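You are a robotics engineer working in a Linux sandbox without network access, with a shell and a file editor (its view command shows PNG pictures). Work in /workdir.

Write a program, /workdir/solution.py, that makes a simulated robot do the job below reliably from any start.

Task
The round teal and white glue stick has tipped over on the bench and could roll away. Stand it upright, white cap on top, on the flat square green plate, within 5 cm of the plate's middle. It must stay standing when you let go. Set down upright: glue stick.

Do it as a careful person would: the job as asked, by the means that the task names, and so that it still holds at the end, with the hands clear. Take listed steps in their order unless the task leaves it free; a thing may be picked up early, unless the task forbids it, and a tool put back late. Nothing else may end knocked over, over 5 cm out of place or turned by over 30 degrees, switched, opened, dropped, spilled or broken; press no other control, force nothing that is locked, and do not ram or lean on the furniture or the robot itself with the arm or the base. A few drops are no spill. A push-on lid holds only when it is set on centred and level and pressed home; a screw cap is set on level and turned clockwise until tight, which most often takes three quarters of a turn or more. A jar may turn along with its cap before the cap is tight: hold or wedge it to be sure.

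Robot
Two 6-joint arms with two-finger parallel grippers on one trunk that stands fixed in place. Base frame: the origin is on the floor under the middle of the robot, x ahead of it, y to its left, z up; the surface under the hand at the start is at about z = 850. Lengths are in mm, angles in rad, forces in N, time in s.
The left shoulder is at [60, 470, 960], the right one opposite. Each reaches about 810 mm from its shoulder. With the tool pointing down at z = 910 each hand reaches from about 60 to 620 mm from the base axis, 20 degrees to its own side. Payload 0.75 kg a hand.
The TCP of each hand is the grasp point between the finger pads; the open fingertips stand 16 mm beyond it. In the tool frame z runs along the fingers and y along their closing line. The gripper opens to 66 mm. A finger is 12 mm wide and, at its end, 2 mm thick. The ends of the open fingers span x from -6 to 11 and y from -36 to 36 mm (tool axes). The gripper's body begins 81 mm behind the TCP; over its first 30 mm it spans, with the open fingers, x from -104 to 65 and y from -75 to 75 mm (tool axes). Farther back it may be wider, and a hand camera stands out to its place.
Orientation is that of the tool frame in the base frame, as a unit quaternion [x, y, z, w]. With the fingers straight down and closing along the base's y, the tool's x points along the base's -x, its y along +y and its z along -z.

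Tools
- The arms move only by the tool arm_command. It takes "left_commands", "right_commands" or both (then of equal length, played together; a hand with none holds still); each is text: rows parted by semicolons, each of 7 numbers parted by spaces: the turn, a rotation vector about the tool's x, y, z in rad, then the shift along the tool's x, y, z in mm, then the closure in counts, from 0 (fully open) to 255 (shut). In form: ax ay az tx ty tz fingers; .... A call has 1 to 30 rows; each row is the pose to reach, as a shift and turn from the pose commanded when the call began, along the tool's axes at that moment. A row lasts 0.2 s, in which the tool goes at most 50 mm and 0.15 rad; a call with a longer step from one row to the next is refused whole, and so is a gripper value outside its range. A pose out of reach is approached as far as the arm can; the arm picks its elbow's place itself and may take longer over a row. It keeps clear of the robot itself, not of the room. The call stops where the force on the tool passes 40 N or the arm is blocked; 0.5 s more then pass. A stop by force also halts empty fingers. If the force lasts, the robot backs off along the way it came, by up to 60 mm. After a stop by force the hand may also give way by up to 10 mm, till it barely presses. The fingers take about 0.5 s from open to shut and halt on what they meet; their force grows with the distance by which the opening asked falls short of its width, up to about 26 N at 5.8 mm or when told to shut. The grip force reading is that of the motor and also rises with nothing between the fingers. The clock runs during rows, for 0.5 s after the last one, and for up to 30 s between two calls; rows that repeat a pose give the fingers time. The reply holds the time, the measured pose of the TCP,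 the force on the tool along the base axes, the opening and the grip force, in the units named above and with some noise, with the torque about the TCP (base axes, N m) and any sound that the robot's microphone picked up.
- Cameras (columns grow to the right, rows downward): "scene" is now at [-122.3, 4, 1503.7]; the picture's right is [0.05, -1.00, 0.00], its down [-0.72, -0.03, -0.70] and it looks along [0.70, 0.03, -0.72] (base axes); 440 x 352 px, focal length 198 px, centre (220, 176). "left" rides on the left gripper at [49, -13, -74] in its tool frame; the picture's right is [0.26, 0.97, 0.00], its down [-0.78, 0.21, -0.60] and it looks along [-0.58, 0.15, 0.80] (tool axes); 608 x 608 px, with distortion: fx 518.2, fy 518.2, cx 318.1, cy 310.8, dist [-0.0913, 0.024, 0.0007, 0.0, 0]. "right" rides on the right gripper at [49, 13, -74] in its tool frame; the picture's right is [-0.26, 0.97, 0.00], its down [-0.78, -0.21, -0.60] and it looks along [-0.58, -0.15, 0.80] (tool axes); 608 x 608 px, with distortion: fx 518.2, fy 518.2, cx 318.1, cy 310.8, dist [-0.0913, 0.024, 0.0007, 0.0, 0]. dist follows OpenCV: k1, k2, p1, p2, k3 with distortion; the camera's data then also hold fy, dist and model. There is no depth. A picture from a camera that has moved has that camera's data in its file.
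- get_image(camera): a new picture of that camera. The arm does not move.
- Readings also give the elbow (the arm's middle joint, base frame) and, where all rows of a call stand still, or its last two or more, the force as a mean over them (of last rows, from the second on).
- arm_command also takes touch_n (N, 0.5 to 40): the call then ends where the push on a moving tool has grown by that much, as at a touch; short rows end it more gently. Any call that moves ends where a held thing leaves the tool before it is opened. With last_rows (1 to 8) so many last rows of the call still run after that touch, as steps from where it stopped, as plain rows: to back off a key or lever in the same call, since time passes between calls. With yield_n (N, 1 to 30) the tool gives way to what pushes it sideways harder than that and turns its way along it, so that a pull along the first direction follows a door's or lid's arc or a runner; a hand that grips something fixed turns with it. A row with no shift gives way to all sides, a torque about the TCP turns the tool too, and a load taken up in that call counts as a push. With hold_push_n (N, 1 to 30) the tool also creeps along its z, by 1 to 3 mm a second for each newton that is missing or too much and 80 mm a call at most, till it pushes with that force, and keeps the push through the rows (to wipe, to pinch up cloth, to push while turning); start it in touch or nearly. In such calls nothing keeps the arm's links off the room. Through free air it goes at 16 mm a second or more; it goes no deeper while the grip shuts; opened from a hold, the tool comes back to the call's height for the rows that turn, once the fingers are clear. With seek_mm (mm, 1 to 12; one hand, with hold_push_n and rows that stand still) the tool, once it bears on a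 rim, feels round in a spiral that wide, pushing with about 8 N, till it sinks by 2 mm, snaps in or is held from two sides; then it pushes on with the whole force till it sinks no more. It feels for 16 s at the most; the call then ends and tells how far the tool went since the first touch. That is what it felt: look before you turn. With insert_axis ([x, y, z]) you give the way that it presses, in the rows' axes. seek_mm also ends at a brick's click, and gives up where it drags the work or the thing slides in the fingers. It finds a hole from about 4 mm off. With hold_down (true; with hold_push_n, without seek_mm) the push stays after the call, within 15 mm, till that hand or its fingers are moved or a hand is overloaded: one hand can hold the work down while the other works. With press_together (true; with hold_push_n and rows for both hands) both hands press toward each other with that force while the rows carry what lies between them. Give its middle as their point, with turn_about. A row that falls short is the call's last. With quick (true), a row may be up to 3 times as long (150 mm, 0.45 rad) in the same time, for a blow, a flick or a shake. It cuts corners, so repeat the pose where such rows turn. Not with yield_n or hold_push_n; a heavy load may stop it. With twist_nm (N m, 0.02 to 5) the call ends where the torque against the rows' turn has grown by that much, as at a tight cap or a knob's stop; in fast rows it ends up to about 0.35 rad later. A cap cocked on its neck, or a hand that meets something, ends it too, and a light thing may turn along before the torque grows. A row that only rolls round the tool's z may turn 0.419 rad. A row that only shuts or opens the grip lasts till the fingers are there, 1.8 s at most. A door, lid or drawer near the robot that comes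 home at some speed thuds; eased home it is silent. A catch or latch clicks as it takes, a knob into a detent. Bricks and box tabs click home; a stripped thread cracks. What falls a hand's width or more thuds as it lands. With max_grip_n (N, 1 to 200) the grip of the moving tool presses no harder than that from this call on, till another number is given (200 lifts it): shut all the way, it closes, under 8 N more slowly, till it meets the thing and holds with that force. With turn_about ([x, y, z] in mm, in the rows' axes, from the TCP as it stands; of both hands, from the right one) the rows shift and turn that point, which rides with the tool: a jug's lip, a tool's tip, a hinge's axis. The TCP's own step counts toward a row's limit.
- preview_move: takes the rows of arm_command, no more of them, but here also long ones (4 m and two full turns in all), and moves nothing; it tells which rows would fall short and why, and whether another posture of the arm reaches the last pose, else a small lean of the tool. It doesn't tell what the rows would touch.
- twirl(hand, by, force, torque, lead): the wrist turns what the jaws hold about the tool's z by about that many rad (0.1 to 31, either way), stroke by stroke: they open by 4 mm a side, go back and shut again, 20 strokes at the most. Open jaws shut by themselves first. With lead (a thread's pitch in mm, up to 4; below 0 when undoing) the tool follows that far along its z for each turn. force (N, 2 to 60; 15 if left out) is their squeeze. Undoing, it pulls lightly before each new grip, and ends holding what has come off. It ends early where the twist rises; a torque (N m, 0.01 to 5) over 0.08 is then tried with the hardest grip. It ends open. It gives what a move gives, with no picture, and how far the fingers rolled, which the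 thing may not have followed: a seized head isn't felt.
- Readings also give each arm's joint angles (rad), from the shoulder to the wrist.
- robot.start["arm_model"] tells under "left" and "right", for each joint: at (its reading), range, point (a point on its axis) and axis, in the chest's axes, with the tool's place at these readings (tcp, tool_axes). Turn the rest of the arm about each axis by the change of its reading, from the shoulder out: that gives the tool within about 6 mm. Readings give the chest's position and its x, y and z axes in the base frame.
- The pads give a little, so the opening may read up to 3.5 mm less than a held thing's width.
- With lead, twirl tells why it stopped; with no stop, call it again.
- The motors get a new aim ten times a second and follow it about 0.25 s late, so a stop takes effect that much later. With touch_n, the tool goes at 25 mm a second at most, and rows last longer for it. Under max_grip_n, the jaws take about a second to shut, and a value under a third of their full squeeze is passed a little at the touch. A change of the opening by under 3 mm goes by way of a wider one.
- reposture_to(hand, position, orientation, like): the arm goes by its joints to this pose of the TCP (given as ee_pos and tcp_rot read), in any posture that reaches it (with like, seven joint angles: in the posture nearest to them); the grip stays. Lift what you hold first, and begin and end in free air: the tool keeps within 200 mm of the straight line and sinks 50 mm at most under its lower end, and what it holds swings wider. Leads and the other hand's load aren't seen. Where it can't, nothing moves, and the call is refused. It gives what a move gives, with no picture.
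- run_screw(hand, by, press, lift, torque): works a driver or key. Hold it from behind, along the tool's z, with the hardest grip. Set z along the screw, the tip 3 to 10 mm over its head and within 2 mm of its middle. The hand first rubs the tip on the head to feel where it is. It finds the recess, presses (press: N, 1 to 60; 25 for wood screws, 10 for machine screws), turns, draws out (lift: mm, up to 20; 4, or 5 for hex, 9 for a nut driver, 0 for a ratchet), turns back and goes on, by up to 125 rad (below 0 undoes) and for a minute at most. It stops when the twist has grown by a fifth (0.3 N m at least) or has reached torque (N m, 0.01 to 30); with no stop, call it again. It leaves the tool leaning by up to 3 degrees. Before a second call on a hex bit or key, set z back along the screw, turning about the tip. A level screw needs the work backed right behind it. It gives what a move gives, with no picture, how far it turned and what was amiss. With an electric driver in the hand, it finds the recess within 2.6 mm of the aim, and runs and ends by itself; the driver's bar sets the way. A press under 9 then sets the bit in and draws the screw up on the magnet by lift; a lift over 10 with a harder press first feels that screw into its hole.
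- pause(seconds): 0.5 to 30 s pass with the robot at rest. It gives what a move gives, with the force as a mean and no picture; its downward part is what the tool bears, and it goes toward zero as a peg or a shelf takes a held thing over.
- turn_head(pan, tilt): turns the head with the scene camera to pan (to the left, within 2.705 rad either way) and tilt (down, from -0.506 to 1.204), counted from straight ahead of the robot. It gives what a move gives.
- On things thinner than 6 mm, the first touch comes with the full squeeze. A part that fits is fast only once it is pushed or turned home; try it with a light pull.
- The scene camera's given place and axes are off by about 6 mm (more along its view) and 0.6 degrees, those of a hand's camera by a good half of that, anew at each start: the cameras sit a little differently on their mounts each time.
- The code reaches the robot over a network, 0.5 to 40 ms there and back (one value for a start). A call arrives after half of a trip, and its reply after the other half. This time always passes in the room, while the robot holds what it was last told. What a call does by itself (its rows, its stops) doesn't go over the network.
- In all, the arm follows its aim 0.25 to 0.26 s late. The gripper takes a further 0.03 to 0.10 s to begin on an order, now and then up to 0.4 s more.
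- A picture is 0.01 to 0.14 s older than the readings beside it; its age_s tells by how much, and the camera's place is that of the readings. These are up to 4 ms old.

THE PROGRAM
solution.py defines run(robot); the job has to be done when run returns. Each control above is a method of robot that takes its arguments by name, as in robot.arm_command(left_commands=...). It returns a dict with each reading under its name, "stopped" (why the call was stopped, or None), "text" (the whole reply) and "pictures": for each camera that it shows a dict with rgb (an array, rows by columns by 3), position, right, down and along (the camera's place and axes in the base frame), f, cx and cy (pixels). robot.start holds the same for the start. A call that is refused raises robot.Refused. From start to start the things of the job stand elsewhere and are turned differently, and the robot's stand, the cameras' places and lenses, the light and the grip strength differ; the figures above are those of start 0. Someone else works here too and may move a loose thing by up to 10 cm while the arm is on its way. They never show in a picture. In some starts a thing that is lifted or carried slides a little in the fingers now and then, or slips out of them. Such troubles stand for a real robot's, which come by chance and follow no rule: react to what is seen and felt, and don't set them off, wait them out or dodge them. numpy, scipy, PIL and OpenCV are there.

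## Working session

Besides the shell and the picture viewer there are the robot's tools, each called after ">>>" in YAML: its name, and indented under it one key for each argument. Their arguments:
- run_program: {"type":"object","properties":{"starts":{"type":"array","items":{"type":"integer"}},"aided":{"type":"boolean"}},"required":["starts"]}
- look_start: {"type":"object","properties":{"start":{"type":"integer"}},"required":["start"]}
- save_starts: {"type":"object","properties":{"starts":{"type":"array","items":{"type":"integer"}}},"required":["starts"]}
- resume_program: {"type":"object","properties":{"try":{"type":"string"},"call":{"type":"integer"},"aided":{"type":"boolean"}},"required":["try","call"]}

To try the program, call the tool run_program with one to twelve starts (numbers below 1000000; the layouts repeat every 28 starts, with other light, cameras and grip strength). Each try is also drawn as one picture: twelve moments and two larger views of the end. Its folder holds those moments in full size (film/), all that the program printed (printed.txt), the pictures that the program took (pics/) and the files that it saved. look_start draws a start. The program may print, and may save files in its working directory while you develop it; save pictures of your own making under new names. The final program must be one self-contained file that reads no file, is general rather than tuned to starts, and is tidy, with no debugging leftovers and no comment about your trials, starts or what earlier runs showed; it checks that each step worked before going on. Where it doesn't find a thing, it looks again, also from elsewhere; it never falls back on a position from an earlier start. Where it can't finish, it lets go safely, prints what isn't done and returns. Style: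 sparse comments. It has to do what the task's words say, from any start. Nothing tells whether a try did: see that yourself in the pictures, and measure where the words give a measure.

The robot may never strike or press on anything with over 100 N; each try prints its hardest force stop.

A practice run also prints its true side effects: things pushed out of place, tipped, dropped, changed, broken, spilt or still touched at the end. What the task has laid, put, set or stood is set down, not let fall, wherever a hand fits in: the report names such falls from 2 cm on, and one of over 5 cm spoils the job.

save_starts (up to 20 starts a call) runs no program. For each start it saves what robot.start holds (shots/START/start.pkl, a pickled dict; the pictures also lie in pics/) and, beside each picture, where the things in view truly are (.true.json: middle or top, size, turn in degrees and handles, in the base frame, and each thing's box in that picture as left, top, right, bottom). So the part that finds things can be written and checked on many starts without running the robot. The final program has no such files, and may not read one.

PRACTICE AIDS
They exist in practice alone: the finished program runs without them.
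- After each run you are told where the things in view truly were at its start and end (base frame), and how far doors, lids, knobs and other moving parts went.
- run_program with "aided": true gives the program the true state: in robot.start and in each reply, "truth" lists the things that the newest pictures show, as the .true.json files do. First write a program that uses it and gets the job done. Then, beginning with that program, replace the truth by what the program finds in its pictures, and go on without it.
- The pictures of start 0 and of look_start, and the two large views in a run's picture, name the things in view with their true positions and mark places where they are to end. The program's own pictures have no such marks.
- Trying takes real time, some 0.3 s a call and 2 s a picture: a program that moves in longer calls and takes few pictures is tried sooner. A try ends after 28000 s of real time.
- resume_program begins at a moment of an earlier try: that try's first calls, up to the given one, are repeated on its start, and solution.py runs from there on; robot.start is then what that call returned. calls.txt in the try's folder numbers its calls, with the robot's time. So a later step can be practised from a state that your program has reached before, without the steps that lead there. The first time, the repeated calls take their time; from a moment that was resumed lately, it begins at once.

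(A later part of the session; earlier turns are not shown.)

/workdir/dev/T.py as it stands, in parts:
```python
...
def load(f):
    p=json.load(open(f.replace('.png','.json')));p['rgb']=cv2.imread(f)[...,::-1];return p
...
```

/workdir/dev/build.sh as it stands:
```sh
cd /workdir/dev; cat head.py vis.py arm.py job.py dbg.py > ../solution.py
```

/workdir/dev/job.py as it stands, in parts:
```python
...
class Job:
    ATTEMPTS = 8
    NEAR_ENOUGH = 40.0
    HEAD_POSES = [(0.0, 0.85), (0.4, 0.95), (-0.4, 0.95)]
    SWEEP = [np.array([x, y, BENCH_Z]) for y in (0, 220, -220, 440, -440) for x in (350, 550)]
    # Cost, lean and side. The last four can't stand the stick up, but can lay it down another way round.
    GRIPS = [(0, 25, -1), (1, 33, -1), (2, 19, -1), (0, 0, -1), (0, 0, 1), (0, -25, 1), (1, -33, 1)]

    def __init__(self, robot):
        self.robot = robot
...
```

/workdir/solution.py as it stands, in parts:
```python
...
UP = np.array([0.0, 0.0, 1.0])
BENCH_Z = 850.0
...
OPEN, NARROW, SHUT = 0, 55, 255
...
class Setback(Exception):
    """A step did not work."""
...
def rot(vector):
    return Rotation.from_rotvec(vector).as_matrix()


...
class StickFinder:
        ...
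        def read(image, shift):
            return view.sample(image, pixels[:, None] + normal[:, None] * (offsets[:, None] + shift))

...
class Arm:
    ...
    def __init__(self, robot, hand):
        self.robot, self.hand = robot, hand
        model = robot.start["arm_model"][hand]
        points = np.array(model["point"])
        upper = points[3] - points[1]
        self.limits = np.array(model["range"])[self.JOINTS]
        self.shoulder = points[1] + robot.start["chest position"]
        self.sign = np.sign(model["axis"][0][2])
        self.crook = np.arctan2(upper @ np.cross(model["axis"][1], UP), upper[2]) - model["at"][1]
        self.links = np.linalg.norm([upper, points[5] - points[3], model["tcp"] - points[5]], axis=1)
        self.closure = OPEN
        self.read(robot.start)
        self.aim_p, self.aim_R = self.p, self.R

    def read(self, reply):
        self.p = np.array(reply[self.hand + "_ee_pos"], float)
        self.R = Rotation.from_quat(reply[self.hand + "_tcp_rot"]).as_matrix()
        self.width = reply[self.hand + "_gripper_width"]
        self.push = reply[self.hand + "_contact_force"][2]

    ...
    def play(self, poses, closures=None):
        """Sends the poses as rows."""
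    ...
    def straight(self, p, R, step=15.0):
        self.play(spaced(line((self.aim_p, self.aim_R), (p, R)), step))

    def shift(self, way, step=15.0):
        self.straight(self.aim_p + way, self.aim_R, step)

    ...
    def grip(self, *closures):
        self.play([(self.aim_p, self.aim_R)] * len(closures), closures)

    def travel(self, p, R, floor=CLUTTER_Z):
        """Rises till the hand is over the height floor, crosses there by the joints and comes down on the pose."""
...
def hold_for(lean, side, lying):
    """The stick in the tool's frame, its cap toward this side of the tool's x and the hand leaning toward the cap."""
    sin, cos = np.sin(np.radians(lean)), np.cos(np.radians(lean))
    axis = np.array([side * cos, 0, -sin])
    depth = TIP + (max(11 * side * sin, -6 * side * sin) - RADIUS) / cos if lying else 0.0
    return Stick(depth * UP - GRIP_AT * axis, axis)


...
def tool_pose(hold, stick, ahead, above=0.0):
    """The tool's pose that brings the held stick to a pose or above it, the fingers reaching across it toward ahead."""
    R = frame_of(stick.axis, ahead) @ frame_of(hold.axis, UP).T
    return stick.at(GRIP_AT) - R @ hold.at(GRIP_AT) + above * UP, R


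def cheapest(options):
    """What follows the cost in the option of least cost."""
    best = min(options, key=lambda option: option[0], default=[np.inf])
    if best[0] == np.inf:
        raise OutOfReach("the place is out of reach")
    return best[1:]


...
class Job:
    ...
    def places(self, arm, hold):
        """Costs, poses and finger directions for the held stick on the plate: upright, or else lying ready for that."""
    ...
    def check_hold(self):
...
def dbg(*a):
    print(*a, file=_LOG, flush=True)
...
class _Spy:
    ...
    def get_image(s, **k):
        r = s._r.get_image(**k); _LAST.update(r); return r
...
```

```bash
cd /workdir; cat runs/011_start101/log.txt | grep -v "w 5[0-9]\.[0-9] q" | sed -E 's/ err .* w / w /; s/ q \[[^]]*\]//' | cut -c1-200 | sed -n 10,44p
```

```text
TOUCH 2 4.5 11.0/6.3 6.6/2.9 4.7/5.2 2.6/6.1 0.5/7.4 0.4/10.2 0.0/16.8
SEEN by12 [526.6 215.1 856. ] [-0.49  0.87  0.02] y 0.6 z 10.0 s 49.7 lean 25.2 sc 0.82 true [[524.0, 220.0, 863.0], [504.0, 251.0, 863.0], 90]
   t 23.5 l [524.1 222.8 864.7] w 23.5  []
   t 24.8 l [516.3 225.  890.4] w 23.5  []
SEEN held [521.3 219.9 881.8] [-0.52  0.85  0.05] y -1.9 z 9.0 s 50.1 lean 24.7 sc 0.72 true [[519.0, 224.0, 888.0], [498.0, 254.0, 890.0], 88]
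PLACE [ 473.6 -122.3  852. ] [0. 0. 1.] [ 0.8 -0.6  0. ] plate [ 478.  -111.3  852. ] [ -4.4 -11.   -0. ]
   t 26.4 l [522.1 220.1 984.6] w 23.4  []
SEEN held [527.3 215.2 974.5] [-0.48  0.88  0.04] y -2.3 z 10.7 s 49.4 lean 23.8 sc 0.79 true [[524.0, 219.0, 981.0], [505.0, 250.0, 982.0], 89]
   t 27.8 l [ 535.4  190.8 1003.8] w 23.4  []
SEEN held [541.5 185.3 994.2] [-0.23  0.97  0.1 ] y -2.3 z 10.7 s 49.8 lean 23.7 sc 0.79 true [[537.0, 190.0, 999.0], [528.0, 225.0, 1001.0], 86]
   t 29.4 l [ 546.   154.  1002.7] w 23.4  []
SEEN held [552.4 148.1 993.5] [0.03 0.97 0.25] y -2.4 z 10.6 s 50.0 lean 23.7 sc 0.82 true [[549.0, 154.0, 997.0], [548.0, 190.0, 1004.0], 78]
   t 31.0 l [ 551.6  112.6 1001.4] w 23.4  []
SEEN held [558.1 106.5 992.8] [0.23 0.87 0.44] y -2.6 z 10.3 s 50.0 lean 23.8 sc 0.69 true [[555.0, 114.0, 995.0], [562.0, 147.0, 1009.0], 67]
   t 32.5 l [548.4  63.6 999.9] w 23.4  []
SEEN held [554.4  57.1 991.3] [0.35 0.69 0.64] y -2.5 z 10.1 s 50.2 lean 23.9 sc 0.78 true [[553.0, 66.0, 993.0], [565.0, 93.0, 1014.0], 54]
   t 34.0 l [536.7  11.  998.4] w 23.4  []
SEEN held [542.9   4.3 989.8] [0.37 0.45 0.81] y -2.5 z 10.4 s 50.0 lean 23.7 sc 0.78 true [[543.0, 14.0, 991.0], [557.0, 32.0, 1019.0], 39]
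   t 35.4 l [ 513.1  -44.6 1000.1] w 23.4  []
SEEN held [519.  -51.5 991.7] [0.26 0.2  0.94] y -2.7 z 10.2 s 50.1 lean 23.8 sc 0.77 true [[521.0, -41.0, 993.0], [532.0, -32.0, 1026.0], 22]
   t 36.9 l [ 476.7 -100.   997. ] w 23.4  []
SEEN held [ 482.8 -107.4  988.9] [ 0.06 -0.02  1.  ] y -2.9 z 10.5 s 49.8 lean 23.9 sc 0.77 true [[486.0, -97.0, 990.0], [490.0, -96.0, 1026.0], 6]
   t 38.3 l [ 470.3 -113.4  957.6] w 23.4  []
SEEN held [ 476.4 -120.4  949. ] [-0.   -0.05  1.  ] y -2.5 z 10.1 s 50.7 lean 23.9 sc 0.84 true [[481.0, -109.0, 950.0], [483.0, -109.0, 987.0], 3]
SEEN held [ 476.  -120.3  947.7] [-0.   -0.05  1.  ] y -2.7 z 9.7 s 52.1 lean 23.9 sc 0.82 true [[481.0, -109.0, 949.0], [482.0, -109.0, 985.0], 3]
   t 39.9 l [ 468.6 -114.4  949.6] w 23.4  []
SEEN held [ 474.6 -122.   941.8] [-0.  0.  1.] y -2.8 z 10.2 s 50.2 lean 23.9 sc 0.82 true [[480.0, -110.0, 943.0], [481.0, -109.0, 979.0], 3]
   t 41.4 l [ 467.4 -114.   931.5] w 23.4  []
   t 42.1 l [ 467.4 -114.5  928.6] w 23.4  []
   t 42.9 l [ 466.9 -114.2  923.6] w 23.4  []
   t 43.6 l [ 466.3 -114.6  921.4] w 23.4  []
   t 44.3 l [ 466.4 -114.9  918.8] w 23.4  []
   t 45.1 l [ 466.6 -115.   916.9] w 23.4  []
   t 45.8 l [ 466.8 -115.2  916.5] w 23.4  []
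   t 46.5 l [ 466.7 -115.3  913.6] w 23.4  []
```

```bash
cd /workdir/dev; sh build.sh; sed -i 's/ATTEMPTS = 8/ATTEMPTS = 2/' ../solution.py
```

```text
(no output)
```

>>> run_program:
  starts: [101]
  aided: true

```text
start 101: the program ran to its end; ended at 58 s after 50 calls; force stops 0; side effects: none; picture: runs/012_start101/film.png
truly, at the start (base frame, mm): glue stick middle [524.0, 220.0, 863.0], turned 33.0 degrees; smooth build plate middle [470.0, -126.0, 851.0], turned -88.0 degrees; funnel middle [377.0, 138.0, 912.0], turned -89.0 degrees
truly, at the end (base frame, mm): glue stick middle [478.0, -110.0, 898.0], turned -45.0 degrees; smooth build plate middle [470.0, -126.0, 851.0], turned -88.0 degrees; funnel middle [377.0, 138.0, 912.0], turned -89.0 degrees; resin gear middle [645.0, 470.0, 867.0], turned -90.0 degrees; glue stick cap middle [478.0, -110.0, 935.0], turned -45.0 degrees; resin bracket middle [645.0, 290.0, 870.0], turned -114.0 degrees; steel drip tray middle [685.0, 380.0, 860.0], turned -90.0 degrees
truly, parts that move: top drawer unit drawer slides from 0 (shut) to 375 (open) mm: 0 at the start, 0 to 0 on the way, 0 at the end; second drawer unit drawer slides from 0 (shut) to 375 (open) mm: 0 at the start, 0 to 0 on the way, 0 at the end
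Done: the glue stick stands in the middle of the green plate.
```

```bash
cd /workdir; cat runs/012_start101/log.txt | grep -v "w 5[0-9]\.[0-9] q" | sed -E 's/ q \[[^]]*\]//' | cut -c1-200 | sed -n 10,22p
```

```text
TOUCH 2 4.5 10.8/7.1 7.8/4.5 5.5/5.9 2.6/6.1 0.5/5.9 0.0/10.7 0.0/12.3
SEEN by12 [526.3 215.1 856. ] [-0.49  0.87  0.02] y 0.1 z 10.3 s 50.7 lean 25.1 sc 0.80 true [[524.0, 220.0, 863.0], [504.0, 251.0, 863.0], 90]
   t 24.5 l [521.9 223.  864.9] err [ 1.4  3.  -0.9] [ 1.  -0.5 -0.1] F [0.7 1.3 5.7] w 23.2  []
   t 25.8 l [514.6 224.6 890.2] err [ -5.9   4.6 -25.6] [ 1.9  2.3 -0.1] F [ -0.3   0.4 -10.3] w 23.2  []
SEEN held [520.6 217.9 881. ] [-0.5   0.86  0.06] y -2.2 z 9.5 s 51.7 lean 25.0 sc 0.73 true [[518.0, 222.0, 888.0], [498.0, 253.0, 889.0], 88]
PLACE [ 474.  -122.9  852. ] [0. 0. 1.] [ 0.8 -0.6  0. ] plate [ 478.7 -112.7  852. ] [ -4.7 -10.2  -0. ]
   t 32.2 l [ 470.  -115.1  959.2] err [ 1.8  1.1 -8.6] [ 1.  -0.2  0.5] F [ 2.3 -2.9  4.7] w 23.3  []
SEEN held [ 474.7 -121.4  949.3] [-0.   -0.01  1.  ] y -2.7 z 8.3 s 52.8 lean 25.2 sc 0.80 true [[479.0, -110.0, 950.0], [481.0, -109.0, 987.0], 3]
   t 33.9 l [ 467.8 -117.4  950.8] err [ 0.3  0.1 -8.2] [ 1.2 -0.2  0. ] F [ 0.4 -3.6  4.7] w 23.3  []
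SEEN held [ 472.7 -124.   941. ] [-0. -0.  1.] y -2.5 z 8.6 s 52.6 lean 25.2 sc 0.83 true [[477.0, -112.0, 942.0], [479.0, -111.0, 979.0], 3]
   t 35.6 l [ 468.5 -116.1  931.6] err [-0.3  0.4 -8.8] [ 1.2 -0.4  0.1] F [-0.5 -0.4  4.5] w 23.3  []
   t 36.4 l [ 468.7 -115.6  929.6] err [-0.1  0.9 -8.3] [ 1.1 -0.5  0.2] F [-0.3 -3.9  5.2] w 23.3  []
   t 37.1 l [ 469.3 -115.2  926.8] err [ 0.5  1.3 -8.6] [ 1.2 -0.4  0.1] F [ 0.8 -2.   3.7] w 23.3  []
```

```bash
cd /workdir/dev; cat > exp2.py <<'E'

import pickle
class _R(_Spy):
    @property
    def start(s):
        d = pickle.load(open('/workdir/shots/0/start.pkl', 'rb')) if False else dict(MODEL)
        d.update(s._r.start); return d
def run(robot):
    J = Job(_R(robot)); arm = J.arm; arm.closure = SHUT
    arm.aim_p = arm.p - [-3.7, 4.6, -25]; arm.aim_R = rot(-np.radians([1.8, 2.2, 0.1])) @ arm.R
    J.hold = hold_for(25, -1, True); J.plate = np.array([474.5, -123.1, 852])
    place = cheapest(J.places(arm, J.hold))
    try:
        arm.travel(*tool_pose(J.hold, *place, 60))
    except Setback as e:
        dbg(e)
    for k in range(6):
        r = robot.get_image(camera='scene'); dbg(r['time'], [(o['name'], o['centre'], o['tilt']) for o in r.get('truth', []) if 'glue' in o['name']])
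        robot.pause(seconds=0.5)
E
python3 - <<'E'
import pickle
s=pickle.load(open('../shots/0/start.pkl','rb'))
open('model.py','w').write('\nMODEL = '+repr({'arm_model':s['arm_model'],'chest position':s['chest position']})+'\n')
E
sh build.sh; cat model.py exp2.py >> ../solution.py; head -c 300 model.py
```

```text
MODEL = {'arm_model': {'left': {'at': [1.03882, 0.15376, 0.0, 1.16518, 0.00017, 1.83364, 1.03847], 'range': [[-3.05433, 3.05433], [-1.81514, 1.22173], [0.0, 0.0], [0.03491, 3.10669], [-3.05433, 3.05433], [-1.8326, 2.19911], [-3.05433, 3.05433]], 'point': [[60.0, 470.0, -48.0], [60.0, 470.0, 0.0], [
```

>>> resume_program:
  try: "010_start101"
  call: 24
  aided: true

```text
start 101: the program crashed; ended at 33 s after 2 calls; force stops 0; side effects: glue is still touched; glue does not stay where it was left; picture: runs/013_start101/film.png
truly, at the start (base frame, mm): glue stick middle [524.0, 220.0, 863.0], turned 33.0 degrees; smooth build plate middle [470.0, -126.0, 851.0], turned -88.0 degrees; funnel middle [377.0, 138.0, 912.0], turned -89.0 degrees
truly, at the end (base frame, mm): glue stick middle [492.0, -121.0, 947.0], turned -45.0 degrees; smooth build plate middle [470.0, -126.0, 851.0], turned -88.0 degrees; glue stick cap middle [501.0, -125.0, 982.0], turned -45.0 degrees; funnel middle [377.0, 138.0, 912.0], turned -89.0 degrees; cured resin cover middle [630.0, 120.0, 858.0], turned -101.0 degrees; sponge middle [770.0, -120.0, 866.0]; scrap tub middle [750.0, -280.0, 880.0], turned -90.0 degrees; support scrap middle [775.0, -307.0, 865.0], turned -45.0 degrees; sanding block middle [770.0, 100.0, 865.0], turned -90.0 degrees; top drawer unit drawer middle [487.0, 180.0, 650.0], slid to 0.0 (shut 0.0, open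 375.0); resin bracket middle [645.0, 290.0, 870.0], turned -114.0 degrees; microfibre cloth middle [702.0, -532.0, 853.0], its own corners [[582.0, -409.0, 853.0], [577.0, -643.0, 854.0], [814.0, -650.0, 853.0], [819.0, -416.0, 853.0]], 100% lying open
truly, parts that move: top drawer unit drawer slides from 0 (shut) to 375 (open) mm: 0 at the start, 0 to 0 on the way, 0 at the end; second drawer unit drawer slides from 0 (shut) to 375 (open) mm: 0 at the start, 0 to 0 on the way, 0 at the end
Traceback (most recent call last):
  File "solution.py", line 872, in run
    r = robot.get_image(camera='scene'); dbg(r['time'], [(o['name'], o['centre'], o['tilt']) for o in r.get('truth', []) if 'glue' in o['name']])
                                             ~^^^^^^^^
KeyError: 'time'
```

```bash
cd /workdir; cat $(ls -d runs/* | tail -1)/log.txt | cut -c1-260
```

```text
   t 32.5 l [ 473. -119.  958.] err [ 2.2  1.5 -8.1] [ 1.1 -0.1  0.4] F [ 1.6 -3.6  4.1] w 23.4 q [ 1.07  0.84  0.97 -1.07  0.49  1.21]  []
```

```bash
cd /workdir/dev; python3 - <<'E'
s=open('exp2.py').read()
s=s[:s.index("    try:")]+'''    play = arm.play
    def chunks(poses, closures=None):
        for k in range(0, len(poses), 3):
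            play(poses[k:k + 3]); J.check_hold()
    arm.play = chunks
    try:
        arm.travel(*tool_pose(J.hold, *place, 60))
        for k in range(4):
            robot.pause(seconds=1.5); J.check_hold()
    except Setback as e:
        dbg(e)
'''
open('exp2.py','w').write(s)
E
sh build.sh; cat model.py exp2.py >> ../solution.py
```

```text
(no output)
```

>>> resume_program:
  try: "010_start101"
  call: 24
  aided: true

```text
start 101: the program ran to its end; ended at 51 s after 26 calls; force stops 0; side effects: glue is still touched; glue does not stay where it was left; picture: runs/014_start101/film.png
truly, at the start (base frame, mm): glue stick middle [524.0, 220.0, 863.0], turned 33.0 degrees; smooth build plate middle [470.0, -126.0, 851.0], turned -88.0 degrees; funnel middle [377.0, 138.0, 912.0], turned -89.0 degrees
truly, at the end (base frame, mm): glue stick middle [493.0, -119.0, 944.0], turned -45.0 degrees; smooth build plate middle [470.0, -126.0, 851.0], turned -88.0 degrees; glue stick cap middle [502.0, -123.0, 979.0], turned -45.0 degrees; funnel middle [377.0, 138.0, 912.0], turned -89.0 degrees; cured resin cover middle [630.0, 120.0, 858.0], turned -101.0 degrees; sponge middle [770.0, -120.0, 866.0]; scrap tub middle [750.0, -280.0, 880.0], turned -90.0 degrees; support scrap middle [775.0, -307.0, 865.0], turned -45.0 degrees; sanding block middle [770.0, 100.0, 865.0], turned -90.0 degrees; top drawer unit drawer middle [487.0, 180.0, 650.0], slid to 0.0 (shut 0.0, open 375.0); resin bracket middle [645.0, 290.0, 870.0], turned -114.0 degrees; microfibre cloth middle [702.0, -532.0, 853.0], its own corners [[582.0, -409.0, 853.0], [577.0, -643.0, 854.0], [814.0, -650.0, 853.0], [819.0, -416.0, 853.0]], 100% lying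 open
truly, parts that move: top drawer unit drawer slides from 0 (shut) to 375 (open) mm: 0 at the start, 0 to 0 on the way, 0 at the end; second drawer unit drawer slides from 0 (shut) to 375 (open) mm: 0 at the start, 0 to 0 on the way, 0 at the end
```

```bash
cd /workdir; cat $(ls -d runs/* | tail -1)/log.txt | sed -E 's/ err .* w / w /; s/ q \[[^]]*\]//' | cut -c1-200
```

```text
   t 27.9 l [522.6 220.2 983.7] w 23.3  []
SEEN held [528.  214.6 962.4] [-0.48  0.86 -0.19] y -2.3 z 22.7 s 45.6 lean 11.0 sc 0.83 true [[524.0, 218.0, 969.0], [505.0, 248.0, 962.0], 102]
   t 29.4 l [ 534.9  189.3 1004.4] w 23.3  []
SEEN held [543.6 184.7 984. ] [-0.18  0.98 -0.13] y -2.2 z 22.7 s 45.7 lean 10.8 sc 0.84 true [[539.0, 189.0, 989.0], [531.0, 224.0, 983.0], 99]
   t 31.1 l [ 547.2  153.3 1003. ] w 23.3  []
SEEN held [558.7 148.9 983.8] [0.12 0.99 0.03] y -2.3 z 22.8 s 45.8 lean 10.5 sc 0.82 true [[554.0, 155.0, 987.0], [557.0, 191.0, 987.0], 91]
   t 32.6 l [ 552.4  109.2 1001.5] w 23.3  []
SEEN held [566.  104.1 984.4] [0.37 0.9  0.24] y -2.5 z 22.4 s 46.1 lean 10.6 sc 0.80 true [[563.0, 112.0, 986.0], [575.0, 145.0, 993.0], 79]
   t 34.3 l [551.2  60.6 999.3] w 23.3  []
SEEN held [566.3  54.5 983.6] [0.53 0.7  0.48] y -2.1 z 22.6 s 46.0 lean 10.8 sc 0.82 true [[564.0, 63.0, 985.0], [583.0, 90.0, 1000.0], 65]
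   t 36.0 l [538.7   8.  999. ] w 23.3  []
SEEN held [554.7  -0.4 985.3] [0.57 0.44 0.69] y -2.4 z 22.5 s 46.4 lean 10.7 sc 0.85 true [[554.0, 10.0, 986.0], [576.0, 28.0, 1010.0], 49]
   t 37.6 l [ 514.8  -47.3 1000.8] w 23.3  []
SEEN held [530.8 -58.1 989.3] [0.48 0.15 0.86] y -2.9 z 22.3 s 46.0 lean 10.9 sc 0.85 true [[532.0, -48.0, 990.0], [551.0, -40.0, 1020.0], 34]
   t 39.2 l [ 481.3 -103.1  996.6] w 23.3  []
SEEN held [ 496.6 -116.3  986.5] [ 0.28 -0.11  0.96] y -2.9 z 22.5 s 46.3 lean 11.0 sc 0.83 true [[500.0, -105.0, 987.0], [512.0, -108.0, 1021.0], 20]
   t 40.6 l [ 473.6 -117.6  957.4] w 23.3  []
SEEN held [ 489.  -131.3  948.1] [ 0.2  -0.15  0.97] y -2.7 z 22.5 s 46.1 lean 11.1 sc 0.85 true [[493.0, -119.0, 949.0], [503.0, -123.0, 984.0], 16]
SEEN held [ 488.7 -131.1  946.3] [ 0.2  -0.15  0.97] y -2.7 z 22.6 s 47.9 lean 10.9 sc 0.86 true [[493.0, -119.0, 947.0], [502.0, -123.0, 982.0], 16]
SEEN held [ 488.7 -131.3  945.1] [ 0.2  -0.15  0.97] y -2.9 z 23.1 s 49.0 lean 10.9 sc 0.86 true [[493.0, -119.0, 946.0], [502.0, -123.0, 981.0], 16]
SEEN held [ 488.4 -131.3  944. ] [ 0.2  -0.16  0.97] y -3.0 z 23.1 s 50.0 lean 10.8 sc 0.82 true [[493.0, -119.0, 945.0], [502.0, -123.0, 980.0], 16]
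SEEN held [ 488.1 -131.   943.2] [ 0.2  -0.16  0.97] y -3.0 z 22.9 s 51.0 lean 10.7 sc 0.83 true [[493.0, -119.0, 944.0], [502.0, -123.0, 979.0], 16]
```

```bash
cd /workdir/dev; cat > exp3.py <<'E'

_carry = Job.carry
def _dropping(self):
    if getattr(self, 'dropped', False):
        return _carry(self)
    self.dropped = True
    arm = self.arm
    height = {474: 40, 424: 70, 524: 130}[min((474, 424, 524), key=lambda x: abs(x - arm.p[0]))]
    arm.straight(np.r_[arm.aim_p[:2], BENCH_Z + 17 + height + 20], arm.aim_R)
    self.check_hold()
    arm.grip(OPEN, OPEN, OPEN)
    raise Setback('test drop from %d' % height)
Job.carry = _dropping
E
sh build.sh; cat exp3.py >> ../solution.py
```

```text
(no output)
```

>>> run_program:
  starts: [13,14,20]
  aided: true

```text
start 13: the program ran to its end; ended at 91 s after 82 calls; force stops 0; side effects: none; picture: runs/015_start13/film.png
truly, at the start (base frame, mm): glue stick middle [474.0, 270.0, 863.0], turned 33.0 degrees; smooth build plate middle [419.0, -99.0, 851.0], turned -96.0 degrees; funnel middle [327.0, 188.0, 912.0], turned -89.0 degrees; glue stick cap middle [454.0, 301.0, 863.0], turned 33.0 degrees; cured resin cover middle [580.0, 170.0, 858.0], turned -101.0 degrees; resin bracket middle [595.0, 340.0, 870.0], turned -114.0 degrees
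truly, at the end (base frame, mm): glue stick middle [428.0, -103.0, 898.0], turned -49.0 degrees; smooth build plate middle [419.0, -99.0, 851.0], turned -96.0 degrees; funnel middle [327.0, 188.0, 912.0], turned -89.0 degrees; resin gear middle [595.0, 520.0, 867.0], turned -90.0 degrees; resin bracket middle [595.0, 340.0, 870.0], turned -114.0 degrees; steel drip tray middle [635.0, 430.0, 860.0], turned -90.0 degrees; microfibre cloth middle [652.0, -482.0, 853.0], its own corners [[532.0, -359.0, 853.0], [527.0, -593.0, 854.0], [764.0, -600.0, 853.0], [769.0, -366.0, 853.0]], 100% lying open; glue stick cap middle [428.0, -103.0, 935.0], turned -49.0 degrees; resin knob middle [675.0, 430.0, 871.0], turned -78.0 degrees; worn build platform middle [620.0, -730.0, 895.0], turned -90.0 degrees
truly, parts that move: top drawer unit drawer slides from 0 (shut) to 375 (open) mm: 0 at the start, 0 to 0 on the way, 0 at the end; second drawer unit drawer slides from 0 (shut) to 375 (open) mm: 0 at the start, 0 to 0 on the way, 0 at the end
Setback: test drop from 40
Done: the glue stick stands in the middle of the green plate.

start 14: the program ran to its end; ended at 93 s after 79 calls; force stops 0; side effects: none; picture: runs/015_start14/film.png
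truly, at the start (base frame, mm): glue stick middle [424.0, 270.0, 863.0], turned 33.0 degrees; smooth build plate middle [388.0, -151.0, 851.0], turned -98.0 degrees; funnel middle [277.0, 188.0, 912.0], turned -89.0 degrees; glue stick cap middle [404.0, 301.0, 863.0], turned 33.0 degrees; cured resin cover middle [530.0, 170.0, 858.0], turned -101.0 degrees; resin bracket middle [545.0, 340.0, 870.0], turned -114.0 degrees; sanding block middle [670.0, 150.0, 865.0], turned -90.0 degrees
truly, at the end (base frame, mm): glue stick middle [378.0, -157.0, 898.0], turned -117.0 degrees; smooth build plate middle [388.0, -151.0, 851.0], turned -98.0 degrees; resin gear middle [545.0, 520.0, 867.0], turned -90.0 degrees; resin bracket middle [545.0, 340.0, 870.0], turned -114.0 degrees; funnel middle [277.0, 188.0, 912.0], turned -89.0 degrees; steel drip tray middle [585.0, 430.0, 860.0], turned -90.0 degrees; glue stick cap middle [378.0, -156.0, 935.0], turned -123.0 degrees; microfibre cloth middle [602.0, -482.0, 853.0], its own corners [[482.0, -359.0, 853.0], [477.0, -593.0, 854.0], [714.0, -600.0, 853.0], [719.0, -366.0, 853.0]], 100% lying open; resin knob middle [625.0, 430.0, 871.0], turned -78.0 degrees; worn build platform middle [570.0, -730.0, 895.0], turned -90.0 degrees; cured resin cover middle [530.0, 170.0, 858.0], turned -101.0 degrees; blow gun middle [670.0, 705.0, 863.0], turned -90.0 degrees
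truly, parts that move: top drawer unit drawer slides from 0 (shut) to 375 (open) mm: 0 at the start, 0 to 0 on the way, 0 at the end
Setback: test drop from 70
Done: the glue stick stands in the middle of the green plate.

start 20: the program ran to its end; ended at 89 s after 78 calls; force stops 0; side effects: none; picture: runs/015_start20/film.png
truly, at the start (base frame, mm): glue stick middle [524.0, 270.0, 863.0], turned 33.0 degrees; smooth build plate middle [432.0, -151.0, 851.0], turned 168.0 degrees; funnel middle [377.0, 188.0, 912.0], turned -89.0 degrees
truly, at the end (base frame, mm): glue stick middle [430.0, -153.0, 898.0], turned -142.0 degrees; smooth build plate middle [432.0, -151.0, 851.0], turned 168.0 degrees; funnel middle [377.0, 188.0, 912.0], turned -89.0 degrees; glue stick cap middle [430.0, -153.0, 935.0], turned -142.0 degrees; resin gear middle [645.0, 520.0, 867.0], turned -90.0 degrees; resin bracket middle [645.0, 340.0, 870.0], turned -114.0 degrees; steel drip tray middle [685.0, 430.0, 860.0], turned -90.0 degrees; microfibre cloth middle [702.0, -482.0, 853.0], its own corners [[582.0, -359.0, 853.0], [577.0, -593.0, 854.0], [814.0, -600.0, 853.0], [819.0, -366.0, 853.0]], 100% lying open
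truly, parts that move: top drawer unit drawer slides from 0 (shut) to 375 (open) mm: 0 at the start, 0 to 0 on the way, 0 at the end; second drawer unit drawer slides from 0 (shut) to 375 (open) mm: 0 at the start, 0 to 0 on the way, 0 at the end
Setback: test drop from 130
Done: the glue stick stands in the middle of the green plate.
```

```bash
cd /workdir; for d in runs/015_*; do grep -A3 -B1 "SETBACK\|SEEN top" $d/log.txt | grep "SEEN\|SETB\|GRASP" | cut -c1-170; done
```

```text
SEEN top [480.2 256.1 867.3] [-0.58  0.81 -0.07] y 14.1 z 185.4 s -5.7 lean 21.0 sc 0.94 true [[474.0, 270.0, 863.0], [454.0, 301.0, 863.0], 90]
GRASP left [-0.9  0.  -0.4] [ 0.  0. -1.]
SEEN hover [478.4 267.  866.1] [-0.6   0.8  -0.06] y -5.4 z 85.8 s 0.6 lean 26.3 sc 0.97 true [[474.0, 270.0, 863.0], [454.0, 301.0, 863.0], 90]
SETBACK test drop from 40
SEEN top [480.3 255.3 867.9] [-0.57  0.82 -0.07] y 12.4 z 184.5 s -7.1 lean 20.7 sc 0.95 true [[475.0, 270.0, 863.0], [455.0, 300.0, 863.0], 90]
GRASP left [-0.9  0.  -0.4] [ 0.  0. -1.]
SEEN hover [478.7 266.4 866.1] [-0.59  0.8  -0.06] y -7.8 z 89.8 s 2.3 lean 26.3 sc 0.97 true [[475.0, 270.0, 863.0], [455.0, 300.0, 863.0], 90]
SEEN top [422.6 269.5 857.8] [-0.5   0.86  0.  ] y 6.5 z 206.7 s -37.8 lean 25.6 sc 0.96 true [[424.0, 270.0, 863.0], [404.0, 301.0, 863.0], 90]
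GRASP left [-0.9  0.  -0.4] [ 0.  0. -1.]
SEEN hover [424.  268.4 858.1] [-0.51  0.86  0.01] y -0.9 z 87.3 s 16.2 lean 26.3 sc 0.97 true [[424.0, 270.0, 863.0], [404.0, 301.0, 863.0], 90]
SETBACK test drop from 70
SEEN top [410.9 255.8 857.7] [-0.49  0.87  0.01] y 6.2 z 205.8 s -37.6 lean 25.9 sc 0.95 true [[412.0, 256.0, 863.0], [393.0, 287.0, 863.0], 90]
GRASP left [-0.9  0.  -0.4] [ 0.  0. -1.]
SEEN hover [412.3 254.8 857.8] [-0.5   0.87  0.01] y -0.2 z 86.7 s 16.7 lean 26.1 sc 0.96 true [[412.0, 256.0, 863.0], [393.0, 287.0, 863.0], 90]
SEEN top [520.9 276.8 859.7] [-0.53  0.85  0.02] y 16.6 z 190.1 s -33.2 lean 24.5 sc 0.95 true [[524.0, 270.0, 863.0], [504.0, 301.0, 863.0], 90]
GRASP left [-0.9  0.  -0.4] [ 0.  0. -1.]
SEEN hover [521.3 272.3 859.3] [-0.52  0.85  0.03] y 4.7 z 73.5 s 31.7 lean 24.0 sc 0.96 true [[524.0, 270.0, 863.0], [504.0, 301.0, 863.0], 90]
SETBACK test drop from 130
SEEN top [501.  253.8 859. ] [-0.48  0.88  0.02] y 21.9 z 191.9 s -32.1 lean 24.9 sc 0.94 true [[504.0, 247.0, 863.0], [486.0, 279.0, 863.0], 90]
GRASP left [-0.9  0.  -0.4] [ 0.  0. -1.]
SEEN hover [501.  249.6 859.2] [-0.47  0.88  0.02] y 5.0 z 78.6 s 29.1 lean 24.3 sc 0.96 true [[504.0, 247.0, 863.0], [486.0, 279.0, 863.0], 90]
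```

```bash
cd /workdir/dev; cat > exp4.py <<'E'

class _R(_Spy):
    @property
    def start(s):
        d = dict(MODEL); d.update(s._r.start); return d
    def arm_command(s, **k):
        if GRIP: k['max_grip_n'] = GRIP
        r = s._r.arm_command(**k); dbg('grip', r['left_grip_force']); return r
def run(robot):
    J = Job(_R(robot)); arm = J.arm; arm.closure = SHUT
    arm.aim_p = arm.p - [-3.7, 4.6, -25]; arm.aim_R = rot(-np.radians([1.8, 2.2, 0.1])) @ arm.R
    J.hold = hold_for(25, -1, True)
    try:
        for k in range(N):
            arm.shift(DZ * UP, STEP); J.check_hold()
    except Setback as e:
        dbg(e)
E
sh build.sh; (cat model.py; echo "GRIP, N, DZ, STEP = 0, 6, 16, 8"; cat exp4.py) >> ../solution.py
```

```text
(no output)
```

>>> resume_program:
  try: "010_start101"
  call: 24
  aided: true

```text
start 101: the program ran to its end; ended at 36 s after 12 calls; force stops 0; side effects: glue is still touched; picture: runs/016_start101/film.png
truly, at the start (base frame, mm): glue stick middle [524.0, 220.0, 863.0], turned 33.0 degrees; smooth build plate middle [470.0, -126.0, 851.0], turned -88.0 degrees; funnel middle [377.0, 138.0, 912.0], turned -89.0 degrees
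truly, at the end (base frame, mm): glue stick middle [523.0, 218.0, 971.0], turned -15.0 degrees; smooth build plate middle [470.0, -126.0, 851.0], turned -88.0 degrees; glue stick cap middle [503.0, 248.0, 962.0], turned -15.0 degrees; funnel middle [377.0, 138.0, 912.0], turned -89.0 degrees; cured resin cover middle [630.0, 120.0, 858.0], turned -101.0 degrees; steel drip tray middle [685.0, 380.0, 860.0], turned -90.0 degrees; resin knob middle [725.0, 380.0, 871.0], turned -78.0 degrees; sanding block middle [770.0, 100.0, 865.0], turned -90.0 degrees; resin gear middle [645.0, 470.0, 867.0], turned -90.0 degrees; top drawer unit drawer middle [487.0, 180.0, 650.0], slid to 0.0 (shut 0.0, open 375.0); clean build platform middle [895.0, 320.0, 895.0], turned -90.0 degrees; printed rook middle [895.0, 70.0, 963.0], turned -90.0 degrees; used build platform middle [895.0, 70.0, 895.0], turned -90.0 degrees; sponge middle [770.0, -120.0, 866.0]; microfibre cloth middle [702.0, -532.0, 853.0], its own corners [[582.0, -409.0, 853.0], [577.0, -643.0, 854.0], [814.0, -650.0, 853.0], [819.0, -416.0, 853.0]], 100% lying open
truly, parts that move: top drawer unit drawer slides from 0 (shut) to 375 (open) mm: 0 at the start, 0 to 0 on the way, 0 at the end; second drawer unit drawer slides from 0 (shut) to 375 (open) mm: 0 at the start, 0 to 0 on the way, 0 at the end
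```

```bash
cd /workdir; cat $(ls -d runs/* | tail -1)/log.txt | sed -E 's/ err .* w / w /; s/ q \[[^]]*\]//' | cut -c1-200; cd dev; sh build.sh; (cat model.py; echo "GRIP, N, DZ, STEP = 8, 2, 97, 35"; cat exp4.py) | sed 's/arm.shift(DZ \* UP, STEP)/arm.shift(DZ * UP * (k == 0) + 1e-3, STEP)/' >> ../solution.py
```

```text
grip 33.0
   t 27.8 l [518.4 223.7 903.5] w 23.3  []
SEEN held [524.  218.2 894.8] [-0.51  0.86  0.05] y -2.4 z 9.1 s 50.7 lean 25.0 sc 0.72 true [[521.0, 223.0, 901.0], [501.0, 253.0, 903.0], 88]
grip 32.3
   t 29.4 l [518.8 222.8 919.3] w 23.3  []
SEEN held [524.  217.5 910.7] [-0.51  0.86  0.05] y -2.1 z 9.0 s 50.3 lean 25.1 sc 0.78 true [[521.0, 222.0, 917.0], [501.0, 252.0, 919.0], 88]
grip 33.0
   t 31.5 l [520.2 222.2 936.5] w 23.3  []
SEEN held [525.5 216.8 917.3] [-0.5   0.84 -0.21] y -2.4 z 20.6 s 46.2 lean 9.9 sc 0.81 true [[522.0, 221.0, 924.0], [502.0, 250.0, 916.0], 103]
grip 33.1
   t 33.1 l [520.1 221.9 950.3] w 23.3  []
SEEN held [525.3 216.5 931. ] [-0.5   0.84 -0.2 ] y -2.3 z 20.6 s 46.2 lean 9.8 sc 0.80 true [[522.0, 220.0, 938.0], [502.0, 249.0, 930.0], 103]
grip 32.6
   t 34.7 l [521.1 221.1 966.1] w 23.3  []
SEEN held [526.1 215.6 947. ] [-0.5   0.84 -0.2 ] y -2.1 z 20.4 s 46.2 lean 10.0 sc 0.81 true [[523.0, 219.0, 954.0], [503.0, 249.0, 946.0], 103]
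grip 33.0
   t 36.3 l [520.9 220.4 982.7] w 23.3  []
SEEN held [526.2 215.2 963.5] [-0.49  0.85 -0.2 ] y -2.6 z 20.5 s 46.1 lean 10.0 sc 0.79 true [[523.0, 218.0, 971.0], [503.0, 248.0, 962.0], 103]
```

>>> resume_program:
  try: "010_start101"
  call: 24
  aided: true

```text
start 101: the program ran to its end; ended at 29 s after 1 calls; force stops 0; side effects: glue was dropped, not set down; picture: runs/017_start101/film.png
truly, at the start (base frame, mm): glue stick middle [524.0, 220.0, 863.0], turned 33.0 degrees; smooth build plate middle [470.0, -126.0, 851.0], turned -88.0 degrees; funnel middle [377.0, 138.0, 912.0], turned -89.0 degrees
truly, at the end (base frame, mm): glue stick middle [573.0, 206.0, 863.0], turned 30.0 degrees; smooth build plate middle [470.0, -126.0, 851.0], turned -88.0 degrees; glue stick cap middle [555.0, 238.0, 863.0], turned 30.0 degrees; resin bracket middle [645.0, 290.0, 870.0], turned -114.0 degrees; funnel middle [377.0, 138.0, 912.0], turned -89.0 degrees; cured resin cover middle [632.0, 119.0, 858.0], turned -103.0 degrees; steel drip tray middle [685.0, 380.0, 860.0], turned -90.0 degrees; resin knob middle [725.0, 380.0, 871.0], turned -78.0 degrees; sanding block middle [770.0, 100.0, 865.0], turned -90.0 degrees; resin gear middle [645.0, 470.0, 867.0], turned -90.0 degrees; top drawer unit drawer middle [487.0, 180.0, 650.0], slid to 0.0 (shut 0.0, open 375.0); clean build platform middle [895.0, 320.0, 895.0], turned -90.0 degrees; printed rook middle [895.0, 70.0, 963.0], turned -90.0 degrees; used build platform middle [895.0, 70.0, 895.0], turned -90.0 degrees; sponge middle [770.0, -120.0, 866.0]; microfibre cloth middle [702.0, -532.0, 853.0], its own corners [[582.0, -409.0, 853.0], [577.0, -643.0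, 854.0], [814.0, -650.0, 853.0], [819.0, -416.0, 853.0]], 100% lying open
truly, parts that move: top drawer unit drawer slides from 0 (shut) to 375 (open) mm: 0 at the start, 0 to 0 on the way, 0 at the end; second drawer unit drawer slides from 0 (shut) to 375 (open) mm: 0 at the start, 0 to 0 on the way, 0 at the end
```

```bash
cd /workdir; cat $(ls -d runs/* | tail -1)/log.txt | sed -E 's/ err .* w / w /; s/ q \[[^]]*\]//' | cut -c1-200
```

```text
grip 0.0
   t 28.8 l [521.7 220.9 987.9] w 5.4 stopped in row 3 (left hand): the held thing left the tool; the commanded p []
the left arm was stopped (stopped in row 3 (left hand): the held thing left the tool; the commanded pose is now the measured one)
```

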